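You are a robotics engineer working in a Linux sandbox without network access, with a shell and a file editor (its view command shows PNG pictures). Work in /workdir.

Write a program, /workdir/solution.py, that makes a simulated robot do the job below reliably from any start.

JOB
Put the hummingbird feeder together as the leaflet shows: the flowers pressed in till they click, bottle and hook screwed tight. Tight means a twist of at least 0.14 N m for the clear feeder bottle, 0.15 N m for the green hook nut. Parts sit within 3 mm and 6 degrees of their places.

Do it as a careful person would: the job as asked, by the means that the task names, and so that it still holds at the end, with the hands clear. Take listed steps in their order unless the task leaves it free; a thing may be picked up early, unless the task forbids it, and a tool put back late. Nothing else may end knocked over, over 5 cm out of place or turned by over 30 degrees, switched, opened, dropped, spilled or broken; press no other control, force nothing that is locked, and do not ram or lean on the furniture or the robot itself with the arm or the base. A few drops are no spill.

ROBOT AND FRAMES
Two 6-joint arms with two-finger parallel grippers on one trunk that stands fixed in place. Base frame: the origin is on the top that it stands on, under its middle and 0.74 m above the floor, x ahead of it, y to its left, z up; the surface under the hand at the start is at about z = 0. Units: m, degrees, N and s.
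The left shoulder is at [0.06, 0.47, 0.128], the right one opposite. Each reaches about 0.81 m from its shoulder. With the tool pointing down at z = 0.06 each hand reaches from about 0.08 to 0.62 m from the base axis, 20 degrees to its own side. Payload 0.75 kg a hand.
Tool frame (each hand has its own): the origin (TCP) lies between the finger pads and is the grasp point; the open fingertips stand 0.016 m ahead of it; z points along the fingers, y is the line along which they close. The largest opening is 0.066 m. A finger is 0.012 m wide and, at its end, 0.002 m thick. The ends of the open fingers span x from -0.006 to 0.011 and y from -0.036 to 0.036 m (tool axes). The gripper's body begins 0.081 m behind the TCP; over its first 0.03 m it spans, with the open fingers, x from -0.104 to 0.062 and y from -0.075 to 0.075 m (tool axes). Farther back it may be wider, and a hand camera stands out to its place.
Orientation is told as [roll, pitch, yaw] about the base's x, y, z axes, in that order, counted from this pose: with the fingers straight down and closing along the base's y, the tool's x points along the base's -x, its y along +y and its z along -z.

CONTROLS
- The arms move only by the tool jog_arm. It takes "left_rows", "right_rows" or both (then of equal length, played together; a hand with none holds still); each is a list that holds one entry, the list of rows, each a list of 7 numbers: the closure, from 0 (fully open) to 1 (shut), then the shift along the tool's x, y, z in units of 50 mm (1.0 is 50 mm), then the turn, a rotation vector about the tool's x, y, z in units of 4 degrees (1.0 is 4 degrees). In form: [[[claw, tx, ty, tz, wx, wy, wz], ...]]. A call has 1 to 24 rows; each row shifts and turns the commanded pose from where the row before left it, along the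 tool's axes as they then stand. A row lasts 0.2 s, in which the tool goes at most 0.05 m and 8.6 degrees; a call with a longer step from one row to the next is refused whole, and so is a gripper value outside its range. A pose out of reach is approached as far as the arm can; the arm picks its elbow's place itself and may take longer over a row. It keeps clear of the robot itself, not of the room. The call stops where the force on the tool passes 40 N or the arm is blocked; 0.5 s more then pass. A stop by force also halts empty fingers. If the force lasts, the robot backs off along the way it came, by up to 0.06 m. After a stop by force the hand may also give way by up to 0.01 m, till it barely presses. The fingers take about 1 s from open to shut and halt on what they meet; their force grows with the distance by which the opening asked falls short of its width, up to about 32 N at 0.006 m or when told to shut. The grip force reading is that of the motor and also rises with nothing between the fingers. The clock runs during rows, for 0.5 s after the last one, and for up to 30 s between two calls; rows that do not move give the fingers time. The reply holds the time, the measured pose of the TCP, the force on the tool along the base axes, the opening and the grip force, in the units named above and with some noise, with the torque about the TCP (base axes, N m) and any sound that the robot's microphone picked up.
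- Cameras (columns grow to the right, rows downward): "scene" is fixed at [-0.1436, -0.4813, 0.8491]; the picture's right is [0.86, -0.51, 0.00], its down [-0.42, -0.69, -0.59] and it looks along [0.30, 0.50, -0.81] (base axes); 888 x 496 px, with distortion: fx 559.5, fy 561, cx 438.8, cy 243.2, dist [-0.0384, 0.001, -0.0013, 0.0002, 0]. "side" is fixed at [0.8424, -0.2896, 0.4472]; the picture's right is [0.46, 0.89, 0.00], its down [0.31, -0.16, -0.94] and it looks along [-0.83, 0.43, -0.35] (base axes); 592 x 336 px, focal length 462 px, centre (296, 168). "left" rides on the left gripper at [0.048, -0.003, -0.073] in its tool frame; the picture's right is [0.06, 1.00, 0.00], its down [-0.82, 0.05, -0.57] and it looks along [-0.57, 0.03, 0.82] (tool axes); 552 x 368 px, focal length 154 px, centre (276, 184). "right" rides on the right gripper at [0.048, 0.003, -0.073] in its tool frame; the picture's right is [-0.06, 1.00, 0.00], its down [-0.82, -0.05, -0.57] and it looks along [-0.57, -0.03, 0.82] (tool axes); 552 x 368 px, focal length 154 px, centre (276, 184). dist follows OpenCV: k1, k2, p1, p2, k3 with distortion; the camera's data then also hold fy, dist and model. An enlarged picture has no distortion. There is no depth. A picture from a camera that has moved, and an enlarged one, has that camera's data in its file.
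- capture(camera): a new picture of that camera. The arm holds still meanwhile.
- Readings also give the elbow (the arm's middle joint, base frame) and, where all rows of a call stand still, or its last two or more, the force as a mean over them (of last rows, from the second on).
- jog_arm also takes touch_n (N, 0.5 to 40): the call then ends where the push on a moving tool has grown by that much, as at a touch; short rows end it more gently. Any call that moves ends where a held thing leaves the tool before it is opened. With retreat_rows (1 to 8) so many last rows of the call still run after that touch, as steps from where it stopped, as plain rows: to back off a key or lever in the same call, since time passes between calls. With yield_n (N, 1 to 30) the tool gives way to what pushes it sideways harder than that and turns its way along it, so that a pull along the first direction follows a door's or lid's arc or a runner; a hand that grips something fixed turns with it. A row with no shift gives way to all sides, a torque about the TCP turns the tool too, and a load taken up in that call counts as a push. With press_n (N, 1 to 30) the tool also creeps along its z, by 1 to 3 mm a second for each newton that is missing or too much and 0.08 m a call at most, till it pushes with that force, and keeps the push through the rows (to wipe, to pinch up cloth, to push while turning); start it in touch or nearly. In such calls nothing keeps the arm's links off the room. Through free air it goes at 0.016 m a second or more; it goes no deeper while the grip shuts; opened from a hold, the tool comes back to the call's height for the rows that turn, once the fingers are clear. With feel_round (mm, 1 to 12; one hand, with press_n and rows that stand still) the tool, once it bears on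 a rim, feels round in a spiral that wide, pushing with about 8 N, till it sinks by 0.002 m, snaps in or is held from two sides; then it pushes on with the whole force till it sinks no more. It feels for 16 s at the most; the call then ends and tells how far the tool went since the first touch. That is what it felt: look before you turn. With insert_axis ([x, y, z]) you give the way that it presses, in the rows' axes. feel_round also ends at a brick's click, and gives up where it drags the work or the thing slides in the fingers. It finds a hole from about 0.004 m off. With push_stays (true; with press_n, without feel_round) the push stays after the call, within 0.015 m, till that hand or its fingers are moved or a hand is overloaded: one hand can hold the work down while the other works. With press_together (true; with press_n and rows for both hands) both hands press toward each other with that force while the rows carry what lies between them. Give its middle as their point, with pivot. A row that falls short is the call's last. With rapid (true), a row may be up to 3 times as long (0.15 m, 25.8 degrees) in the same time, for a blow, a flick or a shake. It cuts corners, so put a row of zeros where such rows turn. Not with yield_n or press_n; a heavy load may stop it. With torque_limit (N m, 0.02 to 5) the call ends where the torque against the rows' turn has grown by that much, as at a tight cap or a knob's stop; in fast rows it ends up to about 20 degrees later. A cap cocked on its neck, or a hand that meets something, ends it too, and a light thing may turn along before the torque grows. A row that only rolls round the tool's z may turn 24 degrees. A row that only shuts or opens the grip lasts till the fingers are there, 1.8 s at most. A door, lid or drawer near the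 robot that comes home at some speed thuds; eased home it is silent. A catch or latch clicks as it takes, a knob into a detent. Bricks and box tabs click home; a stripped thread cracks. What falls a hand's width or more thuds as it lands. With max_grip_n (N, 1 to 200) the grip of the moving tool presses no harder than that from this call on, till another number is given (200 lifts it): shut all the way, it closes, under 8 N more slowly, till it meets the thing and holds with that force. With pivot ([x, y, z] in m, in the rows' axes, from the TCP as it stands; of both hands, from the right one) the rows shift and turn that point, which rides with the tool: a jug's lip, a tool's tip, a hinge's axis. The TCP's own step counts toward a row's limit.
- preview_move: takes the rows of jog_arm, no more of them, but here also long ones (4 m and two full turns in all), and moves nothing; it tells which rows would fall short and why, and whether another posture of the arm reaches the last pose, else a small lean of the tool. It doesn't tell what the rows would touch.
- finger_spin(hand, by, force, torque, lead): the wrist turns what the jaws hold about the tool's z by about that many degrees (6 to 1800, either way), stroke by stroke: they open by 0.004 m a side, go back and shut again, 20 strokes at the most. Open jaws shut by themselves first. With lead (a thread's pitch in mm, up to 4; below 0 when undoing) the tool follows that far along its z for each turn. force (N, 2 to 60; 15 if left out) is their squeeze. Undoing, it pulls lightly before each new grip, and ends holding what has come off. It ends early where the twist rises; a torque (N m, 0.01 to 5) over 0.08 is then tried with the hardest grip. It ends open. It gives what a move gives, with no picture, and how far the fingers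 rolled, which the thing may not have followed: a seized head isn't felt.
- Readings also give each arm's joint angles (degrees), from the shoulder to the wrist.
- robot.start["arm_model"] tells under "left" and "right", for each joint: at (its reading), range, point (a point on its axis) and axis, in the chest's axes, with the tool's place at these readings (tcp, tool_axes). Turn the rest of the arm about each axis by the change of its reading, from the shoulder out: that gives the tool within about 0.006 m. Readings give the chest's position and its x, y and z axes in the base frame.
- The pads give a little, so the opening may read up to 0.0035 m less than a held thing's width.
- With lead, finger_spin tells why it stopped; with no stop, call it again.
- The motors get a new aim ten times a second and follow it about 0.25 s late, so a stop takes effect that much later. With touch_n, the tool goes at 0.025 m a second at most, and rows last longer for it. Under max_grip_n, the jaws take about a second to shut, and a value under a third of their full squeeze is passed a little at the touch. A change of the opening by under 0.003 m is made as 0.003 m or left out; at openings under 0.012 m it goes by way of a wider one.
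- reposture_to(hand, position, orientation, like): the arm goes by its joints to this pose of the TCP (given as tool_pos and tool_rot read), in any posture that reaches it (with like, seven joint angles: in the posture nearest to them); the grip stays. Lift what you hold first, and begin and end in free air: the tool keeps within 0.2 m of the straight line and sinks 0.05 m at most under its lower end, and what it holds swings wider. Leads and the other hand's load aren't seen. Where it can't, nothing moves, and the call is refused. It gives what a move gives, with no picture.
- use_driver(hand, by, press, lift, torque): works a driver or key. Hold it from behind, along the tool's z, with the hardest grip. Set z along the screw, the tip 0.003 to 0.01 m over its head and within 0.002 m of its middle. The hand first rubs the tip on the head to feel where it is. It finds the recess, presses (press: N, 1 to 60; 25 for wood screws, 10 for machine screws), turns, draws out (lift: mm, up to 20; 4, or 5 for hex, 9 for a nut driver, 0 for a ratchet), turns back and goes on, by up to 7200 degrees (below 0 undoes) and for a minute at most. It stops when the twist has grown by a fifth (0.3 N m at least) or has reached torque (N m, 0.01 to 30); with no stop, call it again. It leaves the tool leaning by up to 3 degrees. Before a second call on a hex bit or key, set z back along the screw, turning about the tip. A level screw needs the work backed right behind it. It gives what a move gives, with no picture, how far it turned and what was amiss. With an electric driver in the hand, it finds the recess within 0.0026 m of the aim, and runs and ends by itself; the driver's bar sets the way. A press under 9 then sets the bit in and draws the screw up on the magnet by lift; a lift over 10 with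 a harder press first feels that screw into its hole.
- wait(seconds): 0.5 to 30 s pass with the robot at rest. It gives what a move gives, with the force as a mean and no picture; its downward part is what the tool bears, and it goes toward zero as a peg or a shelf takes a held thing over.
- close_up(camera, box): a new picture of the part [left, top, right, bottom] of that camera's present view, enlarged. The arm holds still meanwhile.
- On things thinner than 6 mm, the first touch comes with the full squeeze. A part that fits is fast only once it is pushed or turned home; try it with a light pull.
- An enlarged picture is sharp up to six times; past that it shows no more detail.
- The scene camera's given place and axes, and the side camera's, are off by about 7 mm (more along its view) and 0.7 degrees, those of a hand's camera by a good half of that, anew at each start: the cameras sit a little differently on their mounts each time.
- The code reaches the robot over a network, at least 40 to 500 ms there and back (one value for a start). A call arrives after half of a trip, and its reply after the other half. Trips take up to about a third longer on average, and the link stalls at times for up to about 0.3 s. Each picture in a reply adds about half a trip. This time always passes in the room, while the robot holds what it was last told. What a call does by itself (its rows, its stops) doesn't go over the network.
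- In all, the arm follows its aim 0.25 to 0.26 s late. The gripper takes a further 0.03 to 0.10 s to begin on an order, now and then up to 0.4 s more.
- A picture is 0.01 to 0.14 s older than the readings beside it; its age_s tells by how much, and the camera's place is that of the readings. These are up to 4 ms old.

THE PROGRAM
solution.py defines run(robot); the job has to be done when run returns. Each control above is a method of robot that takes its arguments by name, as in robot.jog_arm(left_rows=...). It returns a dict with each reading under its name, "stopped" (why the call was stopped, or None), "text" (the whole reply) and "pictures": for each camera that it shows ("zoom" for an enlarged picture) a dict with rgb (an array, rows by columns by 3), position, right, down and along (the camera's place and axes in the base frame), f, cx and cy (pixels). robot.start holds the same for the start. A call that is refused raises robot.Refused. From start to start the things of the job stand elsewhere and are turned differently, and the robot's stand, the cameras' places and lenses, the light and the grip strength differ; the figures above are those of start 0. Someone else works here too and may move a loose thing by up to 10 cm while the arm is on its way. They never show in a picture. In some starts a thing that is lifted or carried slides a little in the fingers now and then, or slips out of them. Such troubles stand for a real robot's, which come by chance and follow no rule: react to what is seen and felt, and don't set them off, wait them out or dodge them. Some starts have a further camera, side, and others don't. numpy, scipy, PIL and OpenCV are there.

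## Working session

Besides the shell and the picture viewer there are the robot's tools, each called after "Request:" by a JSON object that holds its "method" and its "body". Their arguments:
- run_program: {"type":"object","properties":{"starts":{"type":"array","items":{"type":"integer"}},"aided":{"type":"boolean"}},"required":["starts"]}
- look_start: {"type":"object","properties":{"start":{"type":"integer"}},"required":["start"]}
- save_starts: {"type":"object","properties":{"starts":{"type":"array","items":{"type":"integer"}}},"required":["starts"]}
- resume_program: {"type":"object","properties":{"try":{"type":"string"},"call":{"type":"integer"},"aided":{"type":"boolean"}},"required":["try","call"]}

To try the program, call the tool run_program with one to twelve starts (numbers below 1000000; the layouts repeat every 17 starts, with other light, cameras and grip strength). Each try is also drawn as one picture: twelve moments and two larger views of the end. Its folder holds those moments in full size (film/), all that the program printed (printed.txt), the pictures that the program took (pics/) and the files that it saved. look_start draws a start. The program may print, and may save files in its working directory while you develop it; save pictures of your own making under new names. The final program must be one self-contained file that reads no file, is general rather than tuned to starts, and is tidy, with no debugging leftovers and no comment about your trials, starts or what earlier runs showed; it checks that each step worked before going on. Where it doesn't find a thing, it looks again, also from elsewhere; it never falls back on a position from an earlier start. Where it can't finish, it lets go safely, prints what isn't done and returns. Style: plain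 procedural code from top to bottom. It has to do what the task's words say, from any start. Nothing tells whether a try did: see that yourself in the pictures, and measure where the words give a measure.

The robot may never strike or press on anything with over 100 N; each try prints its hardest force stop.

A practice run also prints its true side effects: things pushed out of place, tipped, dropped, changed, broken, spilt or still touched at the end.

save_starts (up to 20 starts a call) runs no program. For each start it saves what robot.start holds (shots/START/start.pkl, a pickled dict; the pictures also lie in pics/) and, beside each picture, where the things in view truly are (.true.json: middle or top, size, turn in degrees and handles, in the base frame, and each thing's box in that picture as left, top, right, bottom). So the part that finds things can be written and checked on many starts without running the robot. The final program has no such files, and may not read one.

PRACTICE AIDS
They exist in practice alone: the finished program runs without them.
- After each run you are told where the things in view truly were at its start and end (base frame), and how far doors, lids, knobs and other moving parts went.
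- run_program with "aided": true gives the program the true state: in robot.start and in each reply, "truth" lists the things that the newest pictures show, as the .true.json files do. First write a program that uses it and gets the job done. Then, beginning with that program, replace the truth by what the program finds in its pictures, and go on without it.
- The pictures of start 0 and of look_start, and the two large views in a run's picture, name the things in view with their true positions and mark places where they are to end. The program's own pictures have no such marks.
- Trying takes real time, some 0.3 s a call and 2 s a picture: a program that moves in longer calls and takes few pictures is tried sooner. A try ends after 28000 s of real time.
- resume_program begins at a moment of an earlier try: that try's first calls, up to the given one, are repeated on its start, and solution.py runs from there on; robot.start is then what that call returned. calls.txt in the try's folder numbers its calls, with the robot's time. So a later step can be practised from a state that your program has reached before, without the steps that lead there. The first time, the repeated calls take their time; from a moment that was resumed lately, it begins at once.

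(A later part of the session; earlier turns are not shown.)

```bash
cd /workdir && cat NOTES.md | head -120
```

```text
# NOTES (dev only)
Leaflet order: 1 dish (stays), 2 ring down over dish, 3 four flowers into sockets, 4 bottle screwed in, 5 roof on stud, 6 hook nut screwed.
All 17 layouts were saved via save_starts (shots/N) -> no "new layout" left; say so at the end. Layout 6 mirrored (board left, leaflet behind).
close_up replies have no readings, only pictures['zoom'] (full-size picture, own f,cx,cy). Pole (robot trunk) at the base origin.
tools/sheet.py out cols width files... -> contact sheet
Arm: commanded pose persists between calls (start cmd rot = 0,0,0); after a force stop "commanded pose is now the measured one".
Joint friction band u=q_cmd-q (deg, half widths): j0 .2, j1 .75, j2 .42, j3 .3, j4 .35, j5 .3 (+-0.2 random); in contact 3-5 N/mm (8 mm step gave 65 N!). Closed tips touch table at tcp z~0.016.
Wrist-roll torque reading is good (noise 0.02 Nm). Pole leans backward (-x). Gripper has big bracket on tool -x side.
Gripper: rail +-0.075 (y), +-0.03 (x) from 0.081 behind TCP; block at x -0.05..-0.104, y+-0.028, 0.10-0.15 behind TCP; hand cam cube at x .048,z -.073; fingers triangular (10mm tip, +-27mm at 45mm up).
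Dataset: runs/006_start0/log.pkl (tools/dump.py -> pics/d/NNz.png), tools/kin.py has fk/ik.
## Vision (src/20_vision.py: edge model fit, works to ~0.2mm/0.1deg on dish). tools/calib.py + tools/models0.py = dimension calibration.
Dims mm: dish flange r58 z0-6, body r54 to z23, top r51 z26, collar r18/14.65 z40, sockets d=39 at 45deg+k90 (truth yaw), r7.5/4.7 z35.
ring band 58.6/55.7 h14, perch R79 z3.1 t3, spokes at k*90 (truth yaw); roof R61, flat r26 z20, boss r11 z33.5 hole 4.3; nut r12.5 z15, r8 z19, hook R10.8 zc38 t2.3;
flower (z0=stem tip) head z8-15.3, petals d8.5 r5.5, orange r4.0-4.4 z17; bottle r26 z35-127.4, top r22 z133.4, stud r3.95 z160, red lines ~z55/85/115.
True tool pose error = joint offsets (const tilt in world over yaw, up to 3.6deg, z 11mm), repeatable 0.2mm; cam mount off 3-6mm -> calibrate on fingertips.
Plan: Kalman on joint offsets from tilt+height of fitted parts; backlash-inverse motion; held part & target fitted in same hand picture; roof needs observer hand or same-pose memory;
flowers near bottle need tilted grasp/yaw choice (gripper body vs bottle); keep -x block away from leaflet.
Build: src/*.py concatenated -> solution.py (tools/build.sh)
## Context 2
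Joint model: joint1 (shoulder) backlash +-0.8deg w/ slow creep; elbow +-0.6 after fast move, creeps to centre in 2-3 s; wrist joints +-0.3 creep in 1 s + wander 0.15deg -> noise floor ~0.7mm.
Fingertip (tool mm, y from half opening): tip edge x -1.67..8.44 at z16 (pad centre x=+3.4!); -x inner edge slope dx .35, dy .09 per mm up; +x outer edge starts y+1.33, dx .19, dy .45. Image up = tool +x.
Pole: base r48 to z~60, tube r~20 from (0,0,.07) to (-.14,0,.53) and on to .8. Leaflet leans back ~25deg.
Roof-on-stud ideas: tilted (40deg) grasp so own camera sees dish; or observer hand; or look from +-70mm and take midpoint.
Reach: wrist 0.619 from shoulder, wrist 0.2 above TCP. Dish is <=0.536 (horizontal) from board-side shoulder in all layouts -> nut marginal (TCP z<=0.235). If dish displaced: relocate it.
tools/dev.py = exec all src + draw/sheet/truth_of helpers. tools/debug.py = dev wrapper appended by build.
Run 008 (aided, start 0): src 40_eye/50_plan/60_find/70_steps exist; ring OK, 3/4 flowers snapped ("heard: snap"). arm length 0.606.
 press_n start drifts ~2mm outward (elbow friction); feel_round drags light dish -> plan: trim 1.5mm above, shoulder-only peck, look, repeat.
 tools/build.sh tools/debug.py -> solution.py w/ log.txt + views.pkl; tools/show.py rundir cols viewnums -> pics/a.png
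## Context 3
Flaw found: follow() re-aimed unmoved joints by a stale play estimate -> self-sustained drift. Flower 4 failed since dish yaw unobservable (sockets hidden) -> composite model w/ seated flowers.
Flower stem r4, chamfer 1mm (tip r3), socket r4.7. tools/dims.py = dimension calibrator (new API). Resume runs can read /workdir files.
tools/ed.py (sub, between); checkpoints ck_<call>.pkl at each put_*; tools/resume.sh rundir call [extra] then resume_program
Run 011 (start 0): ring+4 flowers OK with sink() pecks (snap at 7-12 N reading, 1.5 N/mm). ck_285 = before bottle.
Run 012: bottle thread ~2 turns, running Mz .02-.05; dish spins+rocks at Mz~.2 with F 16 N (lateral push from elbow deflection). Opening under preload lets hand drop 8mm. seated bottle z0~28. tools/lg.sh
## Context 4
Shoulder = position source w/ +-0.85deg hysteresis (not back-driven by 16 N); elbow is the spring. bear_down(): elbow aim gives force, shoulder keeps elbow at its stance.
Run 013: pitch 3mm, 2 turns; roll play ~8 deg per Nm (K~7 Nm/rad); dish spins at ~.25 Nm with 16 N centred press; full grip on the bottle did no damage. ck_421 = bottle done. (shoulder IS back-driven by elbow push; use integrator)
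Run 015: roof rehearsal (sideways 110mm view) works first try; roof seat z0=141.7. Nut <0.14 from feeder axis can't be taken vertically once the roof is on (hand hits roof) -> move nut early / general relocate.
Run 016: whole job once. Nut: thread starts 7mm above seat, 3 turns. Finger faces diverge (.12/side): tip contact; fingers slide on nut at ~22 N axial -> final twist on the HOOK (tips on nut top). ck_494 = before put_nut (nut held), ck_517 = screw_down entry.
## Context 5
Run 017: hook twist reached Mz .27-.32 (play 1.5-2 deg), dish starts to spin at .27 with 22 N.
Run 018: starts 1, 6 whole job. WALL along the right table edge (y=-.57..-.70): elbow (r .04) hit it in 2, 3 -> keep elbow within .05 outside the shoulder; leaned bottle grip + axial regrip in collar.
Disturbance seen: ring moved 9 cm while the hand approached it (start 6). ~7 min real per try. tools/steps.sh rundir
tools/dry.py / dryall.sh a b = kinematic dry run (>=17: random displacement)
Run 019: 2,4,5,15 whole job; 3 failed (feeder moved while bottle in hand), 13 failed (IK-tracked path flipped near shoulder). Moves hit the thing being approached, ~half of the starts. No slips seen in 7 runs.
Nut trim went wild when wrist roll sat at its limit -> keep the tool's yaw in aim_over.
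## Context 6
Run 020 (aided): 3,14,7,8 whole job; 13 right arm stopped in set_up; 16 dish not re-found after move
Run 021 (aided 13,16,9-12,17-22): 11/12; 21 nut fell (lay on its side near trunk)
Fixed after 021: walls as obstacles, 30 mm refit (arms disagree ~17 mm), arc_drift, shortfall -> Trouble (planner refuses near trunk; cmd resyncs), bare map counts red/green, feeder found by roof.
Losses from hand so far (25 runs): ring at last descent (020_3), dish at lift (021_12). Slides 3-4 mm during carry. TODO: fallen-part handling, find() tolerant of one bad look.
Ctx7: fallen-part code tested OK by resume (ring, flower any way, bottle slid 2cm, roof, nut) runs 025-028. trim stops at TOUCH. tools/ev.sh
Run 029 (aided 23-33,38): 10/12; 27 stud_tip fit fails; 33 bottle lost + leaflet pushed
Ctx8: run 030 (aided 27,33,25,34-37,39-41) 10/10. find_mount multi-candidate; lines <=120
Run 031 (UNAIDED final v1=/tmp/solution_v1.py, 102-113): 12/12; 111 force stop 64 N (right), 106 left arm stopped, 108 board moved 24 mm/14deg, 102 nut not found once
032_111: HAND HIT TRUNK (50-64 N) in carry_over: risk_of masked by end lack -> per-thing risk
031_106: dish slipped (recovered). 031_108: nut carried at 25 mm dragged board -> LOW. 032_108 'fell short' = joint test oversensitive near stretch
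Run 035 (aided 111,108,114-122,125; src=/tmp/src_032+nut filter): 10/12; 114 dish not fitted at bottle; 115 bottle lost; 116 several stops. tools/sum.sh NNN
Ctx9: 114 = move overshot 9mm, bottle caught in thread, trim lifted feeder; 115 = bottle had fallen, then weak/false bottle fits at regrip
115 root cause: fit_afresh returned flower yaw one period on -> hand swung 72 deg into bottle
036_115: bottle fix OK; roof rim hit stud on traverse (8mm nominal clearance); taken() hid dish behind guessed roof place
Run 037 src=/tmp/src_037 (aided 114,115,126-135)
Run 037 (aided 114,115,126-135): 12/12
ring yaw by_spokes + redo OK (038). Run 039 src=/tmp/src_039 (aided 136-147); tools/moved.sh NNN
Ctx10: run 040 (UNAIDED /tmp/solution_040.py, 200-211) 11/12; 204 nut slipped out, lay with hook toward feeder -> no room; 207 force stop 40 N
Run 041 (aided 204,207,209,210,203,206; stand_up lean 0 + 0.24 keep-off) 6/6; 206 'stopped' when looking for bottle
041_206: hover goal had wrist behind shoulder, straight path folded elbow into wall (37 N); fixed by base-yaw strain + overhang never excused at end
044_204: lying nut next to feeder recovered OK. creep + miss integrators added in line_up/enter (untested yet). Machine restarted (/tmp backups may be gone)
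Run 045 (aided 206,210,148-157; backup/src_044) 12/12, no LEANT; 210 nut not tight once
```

```bash
cd /workdir && cat src/65_handle.py
```

```text
# ---------------------------------------------------------------- handling parts

# How wide the fingers open for a part, how wide it is between them, and how far they sink round it.
GRIPS = {"dish": (0.048, 0.035, 0.016), "ring": (0.016, 0.006, 0.016), "flower": (0.04, 0.026, 0.009),
         "bottle": (FULL_OPENING, 0.051, 0.04), "roof": (0.04, 0.0215, 0.014), "nut": (0.04, 0.024, 0.02)}
STUD_GRIP = (0.03, 0.007, 0.012)
BOTTLE_GRIP, NUT_GRIP, HOOK_GRIP = 0.105, 0.0205, 0.0375
# A part has entered its opening when it is this far in; if it sinks this far under its aim, it is not lifted again.
ENTERED, SUNK = 3.4 * MM, 5.5 * MM
# How far the hand may lean with its fingertips near the top, and how far a part may be tilted for its usual holds.
MOST_LEAN = 38
MOST_TILT = {"dish": 20, "ring": 30, "flower": 60, "bottle": 100, "roof": 30, "nut": 15}


def tip_hold(height, yaw, lean):
    """The tool in a part's frame, with its fingertips round the part's axis and no lower than that height."""
    return pose(UP * (height + 5 * MM * np.sin(np.radians(abs(lean)))), tilted(yaw, lean)) @ pose(-PAD)


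def axial_holds(height, yaws):
    """Holds in which the wrist rolls about the part's axis."""
    return [(0.0, pose(UP * height, tilted(yaw, 0))) for yaw in yaws]


BOTTLE_HOLDS = [(0.1 * abs(lean - 15), tip_hold(0.1, yaw, lean))
                for yaw in range(0, 360, 15) for lean in (0, 15, 30, 45)]


def take(cell, arm, shape, holds, grip=None):
    """Grip a part with the easiest of these (cost, tool in the part's frame) holds, and lift it."""
    name = shape["name"]
    opening, width, above = arm["gripping"] = grip or GRIPS[name]
    tools = [settled(cell["at"][name]) @ hold for _, hold in holds]
    choices = [(cost + 40 * abs(tool[2, 1]), tool) for (cost, _), tool in zip(holds, tools)]
    cylinders = obstacles(cell, name)
    k = easiest(arm, choices, opening, cylinders, above + 0.025)
    if crowding(hand_balls(opening) * [1, 1, 1, 1, 0], choices[k][1], cylinders[cylinders[:, 4] < 1]) > 3 * MM:
        raise Trouble(f"there is no room to grip the {name}")
    set_opening(arm, opening)
    travel(cell, arm, within_reach(arm, shifted(choices[k][1], UP * (above + 0.025))), LOW)
    for height in (above + 0.004, 0.004, 0.0, 0.0):
        goal = shifted(settled(follow_part(cell, arm, shape)) @ holds[k][1], UP * height)
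        off = place(goal, PAD) - place(true_pose(arm), PAD)
        if np.degrees(size(difference(true_pose(arm), goal)[3:])) > 25:
            raise Trouble(f"the {name} is not turned as it was")
        if height == 0.0 and size(off[:2]) < 1.2 * MM and abs(off[2]) < 1.5 * MM:
            break
        if size(off) > 4 * MM:
            move(arm, goal, step=0.012)
        trim(arm, goal, PAD, *((1.5 * MM, 2.5 * MM) if height else (0.8 * MM, 1.2 * MM)), tries=2 if height else 4)
        if height == 0.0 and arm["force"][2] > TOUCH:
            ease_off(arm, true_pose(arm))
            break
    set_opening(arm, 0.0)
    jog(arm, still(arm, 2))
    if abs(arm["width"] - width) > 4 * MM:
        let_go(arm, opening, above + 0.02)
        raise Trouble(f"the fingers did not close on the {name}")
    stood = cell["at"].pop(name)
    arm.update(held=(shape, inverse(true_pose(arm)) @ settled(stood)), held_width=arm["width"], taken_at=stood)
    move(arm, within_reach(arm, shifted(true_pose(arm), UP * 0.022)), step=0.006)
    check_held(arm)


def let_go(arm, opening, height):
    set_opening(arm, opening)
    arm["held"] = None
    rise(arm, height)


def foot(shape, where):
    """The height of a part's lowest point."""
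    return min(where[2, 3], place(where, shape["edges"][:, :3])[:, 2].min())


def put_down(cell, arm, point):
    """Stand the held part on the bare top, as upright as the hand can lean."""
    shape, hold = arm["held"]
    opening, _, above = arm["gripping"]
    lean = turn_of(swing(hold[2, :3], -UP)) * (shape["solids"][:, 3].max() < 0.1)
    resting = pose(rotation=turn(unit(lean) * max(0.0, size(lean) - np.radians(MOST_LEAN))))
    choices = [(0.0, pose(point - UP * foot(shape, resting), spin(yaw)) @ resting @ inverse(hold))
               for yaw in range(0, 360, 15)]
    goal = choices[easiest(arm, choices, opening, obstacles(cell), 0.03)][1]
    travel(cell, arm, shifted(goal, UP * 0.008), LOW)
    measure_held(arm, look(arm, extent(*held_parts(arm)[0])))
    touch_down(arm, foot(*held_parts(arm)[0]) + 4 * MM)
    ease_off(arm, true_pose(arm))
    if foot(*held_parts(arm)[0]) > 0.015:
        raise Trouble(f"the {shape['name']} did not get down to the top")
    cell["at"][shape["name"]] = held_parts(arm)[0][1]
    let_go(arm, opening, above + 0.02)


def aim_over(cell, arm, seat, height, tolerance, tries):
    """Bring the held part that high over its seat (in the dish's frame). Only the ring is turned to suit it."""
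    shape, where = held_parts(arm)[0]
    target = shifted(cell["at"]["dish"] @ seat, UP * height)
    if shape is not RING:
        target = pose(target[:3, 3], swing(where[:3, 2], target[:3, 2]) @ where[:3, :3])
    goal, lead = target @ inverse(arm["held"][1]), arm["held"][1][:3, 3]
    if size(target[:3, 3] - where[:3, 3]) > 4 * MM:
        move(arm, goal, step=0.012)
    if true_pose(arm)[2, 3] > goal[2, 3] - SUNK:
        trim(arm, goal, lead, flat=tolerance, tall=1.6 * MM, tries=tries)


def allowing_for(cell, seat, drift):
    """The seat to aim at, if the held part is going to drift sideways by that much."""
    return shifted(seat, -(drift * [1, 1, 0]) @ cell["at"]["dish"][:3, :3])


def line_up(cell, arm, seat, heights, tolerance):
    """Bring the held part over its seat, lower and lower, till it is seen to be in line or to have sunk in.

    The joints creep on after a move, and much alike each time; the next aim allows for that.
    """
    creep = np.zeros(3)
    for height in heights + heights[-1:] * 3:
        last = height == heights[-1]
        aim_over(cell, arm, allowing_for(cell, seat, creep), height, tolerance * (0.8 if last else 1.5), 2 + 5 * last)
        expected = (held_parts(arm)[0][1] - cell["at"]["dish"] @ seat)[:3, 3]
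        off = check_both(cell, arm, seat)
        if last and size(off[:2]) < (tolerance if off[2] > height - SUNK else 2 * MM):
            break
        creep = np.clip(0.7 * (off - expected), -MM, MM) * (last and size(off - expected) < 3 * MM)
    return off


def enter(cell, arm, seat, mouth, tolerance):
    """Let the held part well down into its opening, whose mouth is that high over the seat; learn from each miss."""
    drift = arc_drift(arm, place(cell["at"]["dish"], seat[:3, 3]))
    for _ in range(8):
        off = line_up(cell, arm, allowing_for(cell, seat, drift), [mouth + 3 * MM], tolerance)
        touch_down(arm, off[2] - mouth + ENTERED + 2 * MM)
        off = check_both(cell, arm, seat)
        if off[2] > mouth - ENTERED and size(off[:2]) < 1.6 * MM:
            stance = true_pose(arm)
            bear_down(arm, stance, 10, 2)
            ease_off(arm, stance)
            off = check_both(cell, arm, seat)
        if off[2] < mouth - ENTERED and size(off[:2]) < 2 * MM:
            return off
        drift = drift + np.clip(0.5 * off, -MM, MM)
        sink(arm, min(off[2] - mouth, 0.0) - 4 * MM)
    raise Trouble(f"the {arm['held'][0]['name']} did not go in")


def carry_over(cell, arm, seats, height):
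    """Carry the held part to that height over the easiest of these (cost, seat) choices. Returns the seat."""
    choices = [(cost, upright(cell["at"]["dish"]) @ seat @ inverse(arm["held"][1])) for cost, seat in seats]
    k = easiest(arm, choices, GRIPS[arm["held"][0]["name"]][0], obstacles(cell), height)
    cell["seat"] = seats[k][1]
    travel(cell, arm, within_reach(arm, shifted(choices[k][1], UP * height)), LOW)
    check_both(cell, arm, seats[k][1])
    return seats[k][1]


def add_to_feeder(cell, shape, seat):
    cell["fitted"].append((shape, seat))
    cell.update(feeder=joined(cell["feeder"], shape, seat), loose=None, seat=None)


# ---------------------------------------------------------------- screwing

TIGHT = 0.23


def with_room_to_roll(cell, arm, height):
    """Seats at that height, each with a cost that grows as the wrist has less room to roll clockwise from it."""
    seats = [pose(UP * height, spin(yaw)) for yaw in range(0, 360, 15)]
    tools = [upright(cell["at"]["dish"]) @ seat @ inverse(arm["held"][1]) for seat in seats]
    return [(6 * roll_sense(arm) * posture(arm, tool)[0][ROLL], seat) for tool, seat in zip(tools, seats)]


def regrip(arm, height, degrees=None, beside=0.0):
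    """Open, roll the wrist (all the way back, if not told) and grip the part on the feeder anew along its axis."""
    shape, where = held_parts(arm)[0]
    set_opening(arm, FULL_OPENING)
    for rolled in (False, True):
        goal = pose(where[:3, 3] + UP * height, tilted(heading(true_pose(arm)[:3, 1]) - 90, 0)) @ pose((-beside, 0, 0))
        if size(difference(true_pose(arm), goal) * [1, 1, 1, 0.05, 0.05, 0]) > 4 * MM:
            move(arm, goal, step=0.008)
        if not rolled:
            roll(arm, roll_room(arm) - 335 if degrees is None else degrees, 16)
    trim(arm, goal, flat=1.4 * MM, tall=1.8 * MM, tilt=1.3, tries=5)
    set_opening(arm, 0.0)
    arm.update(held=(shape, inverse(true_pose(arm)) @ where), held_width=arm["width"])


def run_down(cell, arm, seat, grip_height, force):
    """Turn the held part clockwise, stroke by stroke, till it is felt and seen to have met its seat."""
    before = np.inf
    for _ in range(7):
        stance, met = true_pose(arm), False
        while roll_room(arm) > 30 and not met:
            bear_down(arm, stance, force, 2)
            met = roll(arm, min(roll_room(arm), 130), 6, torque_limit=0.08)["stopped"] or twist(arm) > 0.12
        ease_off(arm, stance)
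        height = check_both(cell, arm, seat)[2]
        if height < 1.5 * MM and (met or height > before - 0.7 * MM):
            return
        before = height
        regrip(arm, grip_height)
    raise Trouble(f"the {arm['held'][0]['name']} did not screw down")


def tighten(arm, force):
    """Twist in small steps, pressing ever harder so that the feeder cannot turn along. Returns whether it got tight."""
    stance, twists, tight = true_pose(arm), [0.0], False
    bear_down(arm, stance, force)
    while not tight and roll_room(arm) > 3 and len(twists) < 24:
        roll(arm, min(roll_room(arm), 2.0 if twists[-1] > 0.14 else 4.0), 1.5)
        twists.append(twist(arm))
        tight = np.mean(twists[-2:]) > TIGHT or len(twists) > 10 and np.mean(twists[-6:]) > 0.85 * TIGHT
        bear_down(arm, stance, force + min(sum(t > 0.14 for t in twists), 5), 0 if tight else 1)
    ease_off(arm, stance)
    return tight


# ---------------------------------------------------------------- making room to work

# How far from an arm's shoulder the feeder may stand for that arm to fit each part.
WORKING_REACH = {"ring": 0.63, "flower": 0.56, "bottle": 0.55, "roof": 0.595, "nut": 0.512}
NUT_CLEARANCE = 0.155


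def breadth(cell, name):
    return max(row[2] for row in BULK["ring" if name == "dish" and cell["fitted"] else name]) * MM


def room_on_top(cell, but):
    """For each place of the map, how far the bare top reaches round it once these parts are gone."""
    bare = cell["bare"].copy()
    for name, where in cell["at"].items():
        distance = np.linalg.norm(MAP[..., :2] - where[:2, 3], axis=-1)
        radius = breadth(cell, name)
        bare = bare | (distance < radius + 0.012) if name in but else bare & (distance > radius)
    bare = cv2.morphologyEx(np.uint8(bare), cv2.MORPH_CLOSE, np.ones((3, 3)))
    return cv2.distanceTransform(np.pad(bare, 1), cv2.DIST_L2, 5)[1:-1, 1:-1] * MAP_PITCH


def unfitness(cell, points):
    """By how much the feeder would stand amiss at these places for the arms to fit the parts that are left."""
    lacks = [0.125 - np.linalg.norm(points[..., :2], axis=-1), points[..., 0] - cell["span"][1] + 0.06]
    for name, reach in WORKING_REACH.items():
        if name in cell["at"] or holder(cell, name):
            arm = holder(cell, name) or nearest_arm(cell, cell["at"][name][:3, 3], True)
            lacks.append(stretch(arm, points) - reach)
    return np.max(lacks, axis=0)


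def best_place(near, lack):
    """The place of the map that lacks least, and is nearest to a point."""
    costs = np.linalg.norm(MAP - near * [1, 1, 0], axis=-1) + 20 * lack
    return MAP[np.unravel_index(costs.argmin(), costs.shape)]


def put_aside(cell, arm, keep_off=()):
    """Stand the held part on a free place near where it was taken, away from these (place, distance, weight)."""
    radius = breadth(cell, arm["held"][0]["name"])
    lack = np.maximum(max(radius + 0.015, 0.045) - room_on_top(cell, ()), 0) + np.maximum(stretch(arm, MAP) - 0.47, 0)
    lack += np.maximum(MAP[..., 0] - cell["span"][1] + max(radius, 0.04), 0) + np.maximum(0.05 - MAP[..., 0], 0)
    keep_off = [*keep_off, (np.zeros(3), 0.15, 1.0), (arm["points"][1], 0.26, 1.0)]
    keep_off += [(cell["at"][name][:3, 3], 0.13, 1.0) for name in ("bottle", "dish") if name in cell["at"]]
    for point, distance, weight in keep_off:
        lack += weight * np.maximum(distance - np.linalg.norm(MAP[..., :2] - point[:2], axis=-1), 0)
    put_down(cell, arm, best_place(arm["taken_at"][:3, 3], lack))


def stand_up(cell, arm, shape):
    """Take a part that lies with the hand leaning one way, and put it down with the hand leaning the other way.

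    Where there is no room to lean, the part is only laid farther from the feeder, to be stood up from there.
    """
    where = cell["at"][shape["name"]]
    middle = middle_of(shape, where) - UP * 2 * MM
    holds = [inverse(where) @ pose(middle, tilted(heading(where[:3, 2]) + yaw, lean)) @ pose(-PAD)
             for yaw in range(0, 360, 10) for lean in (MOST_LEAN, 0, -MOST_LEAN)]
    take(cell, arm, shape, [(0.3 * angle_between(hold[:3, 2], -UP) + 60 * abs(hold[2, 1]), hold) for hold in holds])
    put_aside(cell, arm, [(cell["at"]["dish"][:3, 3], 0.24, 0.2)] if "dish" in cell["at"] else [])


def find_to_take(cell, shape):
    """Find a part with the empty hand that is nearest to it, and stand it up if need be. Returns that arm."""
    for _ in range(4):
        arm = nearest_arm(cell, find(cell, shape)[:3, 3])
        if arm["hand"] != cell["working"]:
            find(cell, shape, arm)
        if tilt_of(cell["at"][shape["name"]]) < MOST_TILT[shape["name"]]:
            return call_up(cell, arm)
        stand_up(cell, call_up(cell, arm), shape)
    raise Trouble(f"the {shape['name']} would not stand")


def can_take(cell, name):
    """Whether a part stands within reach of an empty hand."""
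    return name in cell["at"] and stretch(nearest_arm(cell, cell["at"][name][:3, 3]), cell["at"][name][:3, 3]) < 0.57


def move_nut(cell, feeder_places):
    """Stand the nut where a hand can come straight down on it past the roof."""
    holds = [(0.1 * abs(lean), tip_hold(4 * MM, yaw, lean)) for yaw in range(0, 360, 30) for lean in (0, 20, 35, -20)]
    arm = find_to_take(cell, NUT)
    take(cell, arm, NUT, holds)
    put_aside(cell, arm, [(point, NUT_CLEARANCE + 0.02, 1.0) for point in feeder_places])


def move_feeder(cell):
    """Stand the feeder where the arms can work on it."""
    gone = ("dish", "nut") if can_take(cell, "nut") else ("dish",)
    stood = cell["at"]["dish"][:3, 3]
    lack = np.maximum(unfitness(cell, MAP) + 0.012, 0) + np.maximum(0.092 - room_on_top(cell, gone), 0)
    point = best_place(stood, lack)
    if "nut" in gone and size(cell["at"]["nut"][:2, 3] - point[:2]) < 0.11:
        move_nut(cell, [point, stood])
    arm = find_to_take(cell, cell["feeder"])
    if unfitness(cell, cell["at"]["dish"][:3, 3]) < -0.006:
        return
    fitted = [shape["name"] for shape, _ in cell["fitted"]]
    if "roof" in fitted:
        holds = [(0.1 * lean, tip_hold(NUT_SEAT + 2.5 * MM, yaw, lean))
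                 for yaw in range(0, 360, 30) for lean in (0, 20)]
        take(cell, arm, cell["feeder"], holds, STUD_GRIP)
    elif "bottle" in fitted:
        holds = [(cost, pose(UP * BOTTLE_SEAT) @ hold) for cost, hold in BOTTLE_HOLDS]
        take(cell, arm, cell["feeder"], holds, GRIPS["bottle"])
    else:
        take(cell, arm, cell["feeder"], [(0.0, tip_hold(30 * MM, yaw, 0)) for yaw in range(0, 360, 90)])
    put_down(cell, arm, point)


def make_room(cell):
    """Move the feeder and the nut if they stand amiss for what is left to do. Returns whether they did."""
    far = unfitness(cell, cell["at"]["dish"][:3, 3]) > 0 and can_take(cell, "dish")
    if far:
        move_feeder(cell)
    near = can_take(cell, "nut") and size(cell["at"]["nut"][:2, 3] - cell["at"]["dish"][:2, 3]) < NUT_CLEARANCE
    if near:
        move_nut(cell, [cell["at"]["dish"][:3, 3]])
    return far or near


def fetch(cell, shape, holds):
    """Find a part and take it, unless a hand holds it already, and make room to fit it. Returns its arm."""
    arm = holder(cell, shape["name"])
    if arm:
        make_room(cell)
        check_held(arm)
        return call_up(cell, arm)
    arm = find_to_take(cell, shape)
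    if make_room(cell):
        arm = find_to_take(cell, shape)
    take(cell, arm, shape, holds)
    return arm
```

```bash
cd /workdir && cat src/70_steps.py
```

```text
# ---------------------------------------------------------------- the leaflet's steps

RING_SEAT, FLOWER_DEPTH, BOTTLE_SEAT, ROOF_SEAT, NUT_SEAT = 6 * MM, 8 * MM, 27.7 * MM, 141.7 * MM, 175.5 * MM
COLLAR_TOP, STUD_TIP = 40 * MM, 187.7 * MM


def see_loose(cell, arm, shape):
    """Look at the part that was let go on the feeder. Returns its pose in the dish's frame."""
    cell["loose"] = inspect(cell, arm, shape, upright(cell["loose"]))
    if cell["loose"] is None:
        cell["at"][shape["name"]] = pose(cell["at"]["dish"][:3, 3])
        raise Trouble(f"the {shape['name']} is not on the feeder")
    return cell["loose"]


def confirm(cell, arm, shape, position):
    """Count the part that was let go on the feeder as fitted, if it is seen to sit at that position."""
    found = see_loose(cell, arm, shape)
    askew = shape is RING and abs(wrap(yaw_of(found), RING["period"])) > 4.5 and cell["failures"] < 3
    if size(found[:3, 3] - position) > 2.2 * MM or tilt_of(found) > 4.5 or askew:
        if shape is RING:
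            cell["at"]["ring"], cell["loose"] = cell["at"]["dish"] @ found, None
        raise Trouble(f"the {shape['name']} does not sit in its place")
    add_to_feeder(cell, shape, pose(position, spin(yaw_of(found))))


def put_ring(cell):
    if cell["loose"] is None:
        holds = [(0.0, pose(bearing(a) * 0.079 + UP * MM, tilted(a + side, 0)) @ pose(-PAD))
                 for a in range(15, 360, 30) for side in (90, -90)]
        arm = fetch(cell, RING, holds)
        seat = carry_over(cell, arm, [(0.0, pose(UP * RING_SEAT, spin(90 * k))) for k in range(4)], 0.055)
        line_up(cell, arm, seat, [0.036, 0.024], 1.0 * MM)
        cell["loose"] = seat
        touch_down(arm, line_up(cell, arm, seat, [0.011, 0.004], 1.0 * MM)[2])
        ease_off(arm, true_pose(arm))
        let_go(arm, 0.014, 0.06)
    confirm(cell, cell["arms"][cell["working"]], RING, UP * RING_SEAT)


def press_till_click(arm, forces):
    """Press harder and harder till a click is heard."""
    stance = true_pose(arm)
    for force in forces:
        if "snap" not in arm["heard"]:
            bear_down(arm, stance, force, 1)
    ease_off(arm, stance)


def press_flower(cell, arm):
    """Press the flower that stands in its socket home with the shut fingertips."""
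    holds = [tip_hold(0.023, yaw, 0) for yaw in range(0, 360, 30)]
    where = upright(cell["at"]["dish"] @ cell["loose"])
    hold = holds[easiest(arm, [(0.0, where @ hold) for hold in holds], 0.0, obstacles(cell), 0.02)]
    travel(cell, arm, shifted(where @ hold, UP * 0.012), LOW)
    goal = upright(cell["at"]["dish"] @ see_loose(cell, arm, FLOWER)) @ hold
    set_opening(arm, 0.0)
    move(arm, goal, step=0.008)
    trim(arm, goal, PAD, 1.2 * MM, 2 * MM)
    touch_down(arm, 0.009)
    press_till_click(arm, (10, 15, 20, 24, 27, 30, 32, 32))
    rise(arm, 0.03)
    set_opening(arm, GRIPS["flower"][0])


def put_flower(cell):
    position = SOCKETS[len(cell["fitted"]) - 1] - UP * FLOWER_DEPTH
    if cell["loose"] is None:
        holds = [(0.12 * abs(lean), tip_hold(9.8 * MM, yaw, lean))
                 for yaw in range(18, 360, 36) for lean in (0, 10, -10, 20, -20)]
        arm = fetch(cell, FLOWER, holds)
        arm["heard"] = ""
        if len(cell["fitted"]) < 4:
            cell["at"]["flower"] = arm["taken_at"]
        seat = carry_over(cell, arm, [(0.0, pose(position, spin(yaw))) for yaw in range(0, 360, 15)], 0.03)
        off = enter(cell, arm, seat, FLOWER_DEPTH, 0.8 * MM)
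        cell["loose"] = pose(position, over_seat(cell, arm, seat)[:3, :3])
        touch_down(arm, off[2])
        press_till_click(arm, (9, 9, 14, 16))
        let_go(arm, 0.036, 0.03)
    arm = cell["arms"][cell["working"]]
    if "snap" not in arm["heard"] or see_loose(cell, arm, FLOWER)[2, 3] > position[2] + 2 * MM:
        arm["heard"] = ""
        press_flower(cell, arm)
    if "snap" not in arm["heard"]:
        press_flower(cell, arm)
    confirm(cell, arm, FLOWER, position)


def grip_loose(cell, shape, height):
    """Grip the part that is loose on the feeder along its axis. Returns the arm."""
    arm = cell["arms"][cell["working"]]
    if not arm["held"]:
        found = see_loose(cell, arm, shape)
        arm["held"] = (shape, inverse(true_pose(arm)) @ cell["at"]["dish"] @ found)
    regrip(arm, height)
    return arm


def put_bottle(cell):
    seat = pose(UP * BOTTLE_SEAT)
    if cell["loose"] is None:
        arm = fetch(cell, BOTTLE, BOTTLE_HOLDS)
        carry_over(cell, arm, [(0.0, seat @ pose(rotation=spin(yaw))) for yaw in range(0, 360, 15)], 0.035)
        enter(cell, arm, seat, COLLAR_TOP - BOTTLE_SEAT, 0.9 * MM)
        cell["loose"] = over_seat(cell, arm, seat)
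        touch_down(arm, held_parts(arm)[0][1][2, 3] - BOTTLE_SEAT - 4 * MM)
        ease_off(arm, true_pose(arm))
    arm = grip_loose(cell, BOTTLE, BOTTLE_GRIP)
    check_both(cell, arm, seat)
    run_down(cell, arm, seat, BOTTLE_GRIP, 14)
    if roll_room(arm) < 70:
        regrip(arm, BOTTLE_GRIP, -180)
    if not tighten(arm, 18):
        raise Trouble("the bottle did not get tight")
    cell["loose"] = seat
    let_go(arm, FULL_OPENING, 0.08)
    confirm(cell, arm, BOTTLE, seat[:3, 3])


def stud_tip(cell, arm, drift=0.0):
    """Where the tip of the fitted bottle's stud is, as seen from here and put right by the drift of this view."""
    where = shifted(upright(cell["at"]["dish"]) @ pose(UP * BOTTLE_SEAT), -drift)
    view = look(arm, extent(BOTTLE, where, 0.012)[BOTTLE["edges"][::3, 2] > 0.08])
    found, share, slack = where, 0.0, (0.01, 0.01, 2 * MM, 0.4, 0.4, 1.0)
    for aside in [np.zeros(3)] + [bearing(angle) * radius for radius in (0.006, 0.012) for angle in range(0, 360, 45)]:
        if share < 0.68:
            again = fit(BOTTLE, shifted(where, aside), view, (5, 2.5, 1.5, 1), slack, held_parts(arm))
            found, share = max((found, share), again, key=lambda entry: entry[1])
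    if share < 0.55:
        raise Trouble("the bottle is no longer where it stood")
    return place(found, UP * (STUD_TIP - BOTTLE_SEAT)) + drift


def rehearse_roof(cell, arm):
    """The roof will hide the stud, so learn with the empty hand how a look from beside differs from one from above."""
    dish = upright(find(cell, cell["feeder"], arm))
    over = dish @ pose(UP * (STUD_TIP + 8 * MM))
    ways = [(yaw, lean) for yaw in range(0, 360, 20) for lean in (0, 12, 24, -12, -24, 36)]
    choices = [(0.1 * abs(lean), over @ tip_hold(22.5 * MM, yaw, lean)) for yaw, lean in ways]
    k = easiest(arm, choices, 0.04, obstacles(cell), 0.018)
    above, lean = choices[k][1], ways[k][1]
    choices = []
    for aside in [bearing(angle) * 0.11 for angle in range(0, 360, 30)]:
        view = {**arm["wide"], "camera": shifted(above, aside) @ arm["mount"]}
        seen = outline(BOTTLE, dish @ pose(UP * BOTTLE_SEAT), view, [(ROOF, shifted(over, aside))])
        near_trunk = max(0.0, 0.11 - size(over[:2, 3] + aside[:2])) / MM
        choices.append((near_trunk - 0.1 * np.sum(seen["points"][:, 2] > 0.1), shifted(above, aside)))
    beside = choices[easiest(arm, choices, 0.04, obstacles(cell))][1]
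    set_opening(arm, GRIPS["roof"][0])
    travel(cell, arm, shifted(above, -UP * 0.022), HIGH)
    follow_part(cell, arm, cell["feeder"])
    tip = stud_tip(cell, arm)
    move(arm, above)
    move(arm, beside)
    return {"lean": lean, "beside": beside, "offsets": arm["offsets"], "drift": tip - stud_tip(cell, arm)}


def lower_roof(cell):
    """Take the roof and let it down over the stud."""
    if holder(cell, "roof"):
        put_aside(cell, call_up(cell, holder(cell, "roof")))
    make_room(cell)
    arm = nearest_arm(cell, cell["at"]["roof"][:3, 3])
    rehearsal = rehearse_roof(cell, arm)
    find(cell, ROOF, arm)
    holds = [(0.0, tip_hold(22.5 * MM, yaw, rehearsal["lean"])) for yaw in range(0, 360, 20)]
    take(cell, call_up(cell, arm), ROOF, holds)
    arm["offsets"] = rehearsal["offsets"]
    travel(cell, arm, rehearsal["beside"], LOW)
    tip = stud_tip(cell, arm, rehearsal["drift"])
    cell["at"]["dish"], cell["seat"] = pose(tip - UP * STUD_TIP, spin(yaw_of(cell["at"]["dish"]))), pose(UP * ROOF_SEAT)
    for k, aside in enumerate([np.zeros(3)] + [bearing(120 * k + 60 * (k // 3)) * 1.7 * MM for k in range(6)]):
        check_held(arm)
        mouth = place(arm["held"][1], UP * 17 * MM)
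        straightened = swing(held_parts(arm)[0][1][:3, 2], UP) @ true_pose(arm)[:3, :3]
        goal = pose(tip + aside - arc_drift(arm, tip) + UP * 4 * MM, straightened) @ pose(-mouth)
        if k == 0:
            high = shifted(goal, UP * 0.038)
            move(arm, within_reach(arm, shifted(high, 0.75 * (true_pose(arm) - high)[:3, 3] * [1, 1, 0])))
            move(arm, within_reach(arm, high))
            move(arm, goal, step=0.012)
        trim(arm, goal, mouth, 0.7 * MM, 1.6 * MM, tries=8)
        touch_down(arm, place(true_pose(arm), mouth)[2] - tip[2] + 7 * MM)
        if place(true_pose(arm), mouth)[2] < tip[2] - 4 * MM:
            break
        sink(arm, -6 * MM)
    else:
        raise Trouble("the roof did not go onto the stud")
    move(arm, shifted(true_pose(arm), UP * (ROOF_SEAT + 6 * MM - held_parts(arm)[0][1][2, 3])), step=0.004)
    touch_down(arm, held_parts(arm)[0][1][2, 3] - ROOF_SEAT + 8 * MM)
    rests = abs(held_parts(arm)[0][1][2, 3] - ROOF_SEAT) < 5.5 * MM
    ease_off(arm, true_pose(arm))
    if not rests:
        raise Trouble("the roof did not come to rest on the bottle")
    cell["loose"] = cell["seat"]
    let_go(arm, GRIPS["roof"][0], 0.03)


def put_roof(cell):
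    if cell["loose"] is None:
        lower_roof(cell)
    arm, where = cell["arms"][cell["working"]], cell["at"]["dish"] @ pose(UP * ROOF_SEAT)
    for _ in range(3):
        view = look(arm, extent(ROOF, where))
        found, share = fit(ROOF, where, view, (6, 3, 1.5, 1), (5 * MM, 5 * MM, 5 * MM, 4, 4, 1))
        if share > GOOD_FIT["roof"] and abs(found[2, 3] - where[2, 3]) < 3 * MM and tilt_of(found) < 5:
            add_to_feeder(cell, ROOF, pose(UP * ROOF_SEAT))
            return
        rise(arm, 0.015)
    cell["at"]["roof"], cell["loose"] = pose(where[:3, 3] * [1, 1, 0]), None
    raise Trouble("the roof does not rest on the bottle")


def put_nut(cell):
    seat = pose(UP * NUT_SEAT)
    if cell["loose"] is None:
        arm = fetch(cell, NUT, axial_holds(NUT_GRIP, [a + b for a in (0, 180) for b in range(-45, 46, 15)]))
        carry_over(cell, arm, with_room_to_roll(cell, arm, NUT_SEAT), 0.025)
        off = enter(cell, arm, seat, STUD_TIP - NUT_SEAT, 0.8 * MM)
        cell["loose"] = over_seat(cell, arm, seat)
        touch_down(arm, off[2] - 5 * MM)
    else:
        arm = grip_loose(cell, NUT, NUT_GRIP)
    run_down(cell, arm, seat, NUT_GRIP, 11)
    across = wrap(heading(true_pose(arm)[:3, 0]) - yaw_of(held_parts(arm)[0][1]), 180)
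    regrip(arm, HOOK_GRIP, across - 180 * (roll_room(arm) - across < 90), 2 * MM)
    tight = tighten(arm, 24)
    cell["loose"] = pose(seat[:3, 3], over_seat(cell, arm, seat)[:3, :3])
    let_go(arm, GRIPS["nut"][0], 0.02)
    if not tight:
        raise Trouble("the nut did not get tight")
    confirm(cell, arm, NUT, seat[:3, 3])


# ---------------------------------------------------------------- the job

STEPS = ([("ring", put_ring)] + [("flower", put_flower)] * 4
         + [("bottle", put_bottle), ("roof", put_roof), ("nut", put_nut)])


def set_up(cell):
    """Get the arms out of the cameras' way, the outer one first, and learn how their own cameras sit and see."""
    for arm in sorted(cell["arms"].values(), key=lambda arm: -arm["read"][1, 3] * np.sign(arm["points"][1, 1])):
        move(arm, within_reach(arm, shifted(true_pose(arm), UP * max(0.0, 0.3 - arm["read"][2, 3]))), rest=0)
        park(cell, arm)
        arm["balance"] = balance_of(cell["robot"].capture(camera=arm["hand"])["pictures"][arm["hand"]])
        for degrees in (30, -60, 30):
            if find_mount(arm):
                break
            roll(arm, degrees, 8)
        else:
            print(f"The {arm['hand']} camera does not show its fingertips clearly.")


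def survey(cell):
    """Find the parts, and how far forward and back they stand."""
    set_up(cell)
    pictures = fixed_pictures(cell)
    for shape in (DISH, RING, ROOF, FLOWER, NUT, BOTTLE):
        points = sightings(cell, shape, pictures)
        if shape is BOTTLE and "flower" in cell["at"]:
            board = cell["at"]["flower"][:3, 3]
            points = [point for point in points if size(point - board) < 0.17] + [board]
        if points:
            cell["at"][shape["name"]] = pose(points[0])
    ends = [where[0, 3] + way * (breadth(cell, name) + 0.02) for name, where in cell["at"].items() for way in (-1, 1)]
    cell["span"] = (min(ends + [-0.05]), max(ends + [0.28]))
    for shape in (BOTTLE, RING, ROOF, NUT, DISH):
        if shape["name"] not in cell["at"] or shape["name"] in ("bottle", "nut", "dish"):
            find(cell, shape, cell["arms"].get(cell["working"]))
    cell["surveyed"] = True
    make_room(cell)


def get_clear(cell):
    """Draw the working hand back. It lets go of a part that is on the feeder already, and notes where one fell."""
    arm = cell["arms"].get(cell["working"])
    if not arm:
        return
    jog(arm, still(arm, 2))
    if arm["held"] and arm["width"] < arm["held_width"] - 3 * MM and cell["loose"] is None:
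        shape, where = held_parts(arm)[0]
        if cell["seat"] is not None and size((cell["at"]["dish"] @ cell["seat"] - where)[:2, 3]) < 0.012:
            cell["loose"] = cell["seat"]
        else:
            cell["at"][shape["name"]] = pose(where[:3, 3] * [1, 1, 0])
        let_go(arm, GRIPS[shape["name"]][0], 0.02)
    elif arm["held"] and cell["loose"] is not None:
        ease_off(arm, true_pose(arm))
        cell["loose"] = over_seat(cell, arm, cell["loose"])
        let_go(arm, GRIPS[arm["held"][0]["name"]][0], GRIPS[arm["held"][0]["name"]][2])
    elif cell["loose"] is None:
        if not arm["held"]:
            set_opening(arm, max(arm["width"], 0.03))
        rise(arm, 0.07 if arm["held"] else 0.04)
    cell["seat"] = None


def recover(cell, wanted):
    """After a failure: get clear, see where the feeder is, and put down any part but the wanted one."""
    get_clear(cell)
    if holder(cell, "dish"):
        put_down(cell, holder(cell, "dish"), holder(cell, "dish")["taken_at"][:3, 3] * [1, 1, 0])
    if cell["surveyed"] and cell["loose"] is None:
        arm = cell["arms"].get(cell["working"])
        find(cell, cell["feeder"], arm if arm and not arm["held"] else None)
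    for arm in cell["arms"].values():
        if arm["held"] and arm["held"][0]["name"] != wanted:
            put_aside(cell, call_up(cell, arm))


def leave(cell):
    """Put down whatever a hand still holds, and take the hands away."""
    if len(cell["fitted"]) < len(STEPS):
        get_clear(cell)
    for arm in cell["arms"].values():
        if arm["held"]:
            put_aside(cell, call_up(cell, arm))
    if cell["working"]:
        rise(cell["arms"][cell["working"]], 0.03)
        park(cell, cell["arms"][cell["working"]])


def succeeds(action, cell, *details):
    try:
        action(cell, *details)
        return True
    except (Trouble, cell["robot"].Refused) as trouble:
        print(f"Trouble: {trouble}.")
        return False


def assemble(cell):
    while len(cell["fitted"]) < len(STEPS) and cell["failures"] < 6:
        name, step = STEPS[len(cell["fitted"])] if cell["surveyed"] else (None, survey)
        worked = (cell["failures"] == 0 or succeeds(recover, cell, name)) and succeeds(step, cell)
        cell["failures"] = 0 if worked else cell["failures"] + 1
        for arm in cell["arms"].values():
            arm["leeway"] = 1.5 * cell["failures"]
    for _ in range(3):
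        if succeeds(leave, cell):
            break
    left = [name for name, _ in STEPS[len(cell["fitted"]):]]
    print("Not fitted: " + ", ".join(left) + "." if left else "The feeder is put together.")


def run(robot):
    assemble({"robot": robot, "arms": {hand: new_arm(robot, hand) for hand in HANDS}, "working": None,
              "surveyed": False, "at": {}, "span": (-0.5, 0.8), "bare": np.zeros(MAP.shape[:2], bool),
              "feeder": DISH, "fitted": [], "loose": None, "seat": None, "failures": 0})
```

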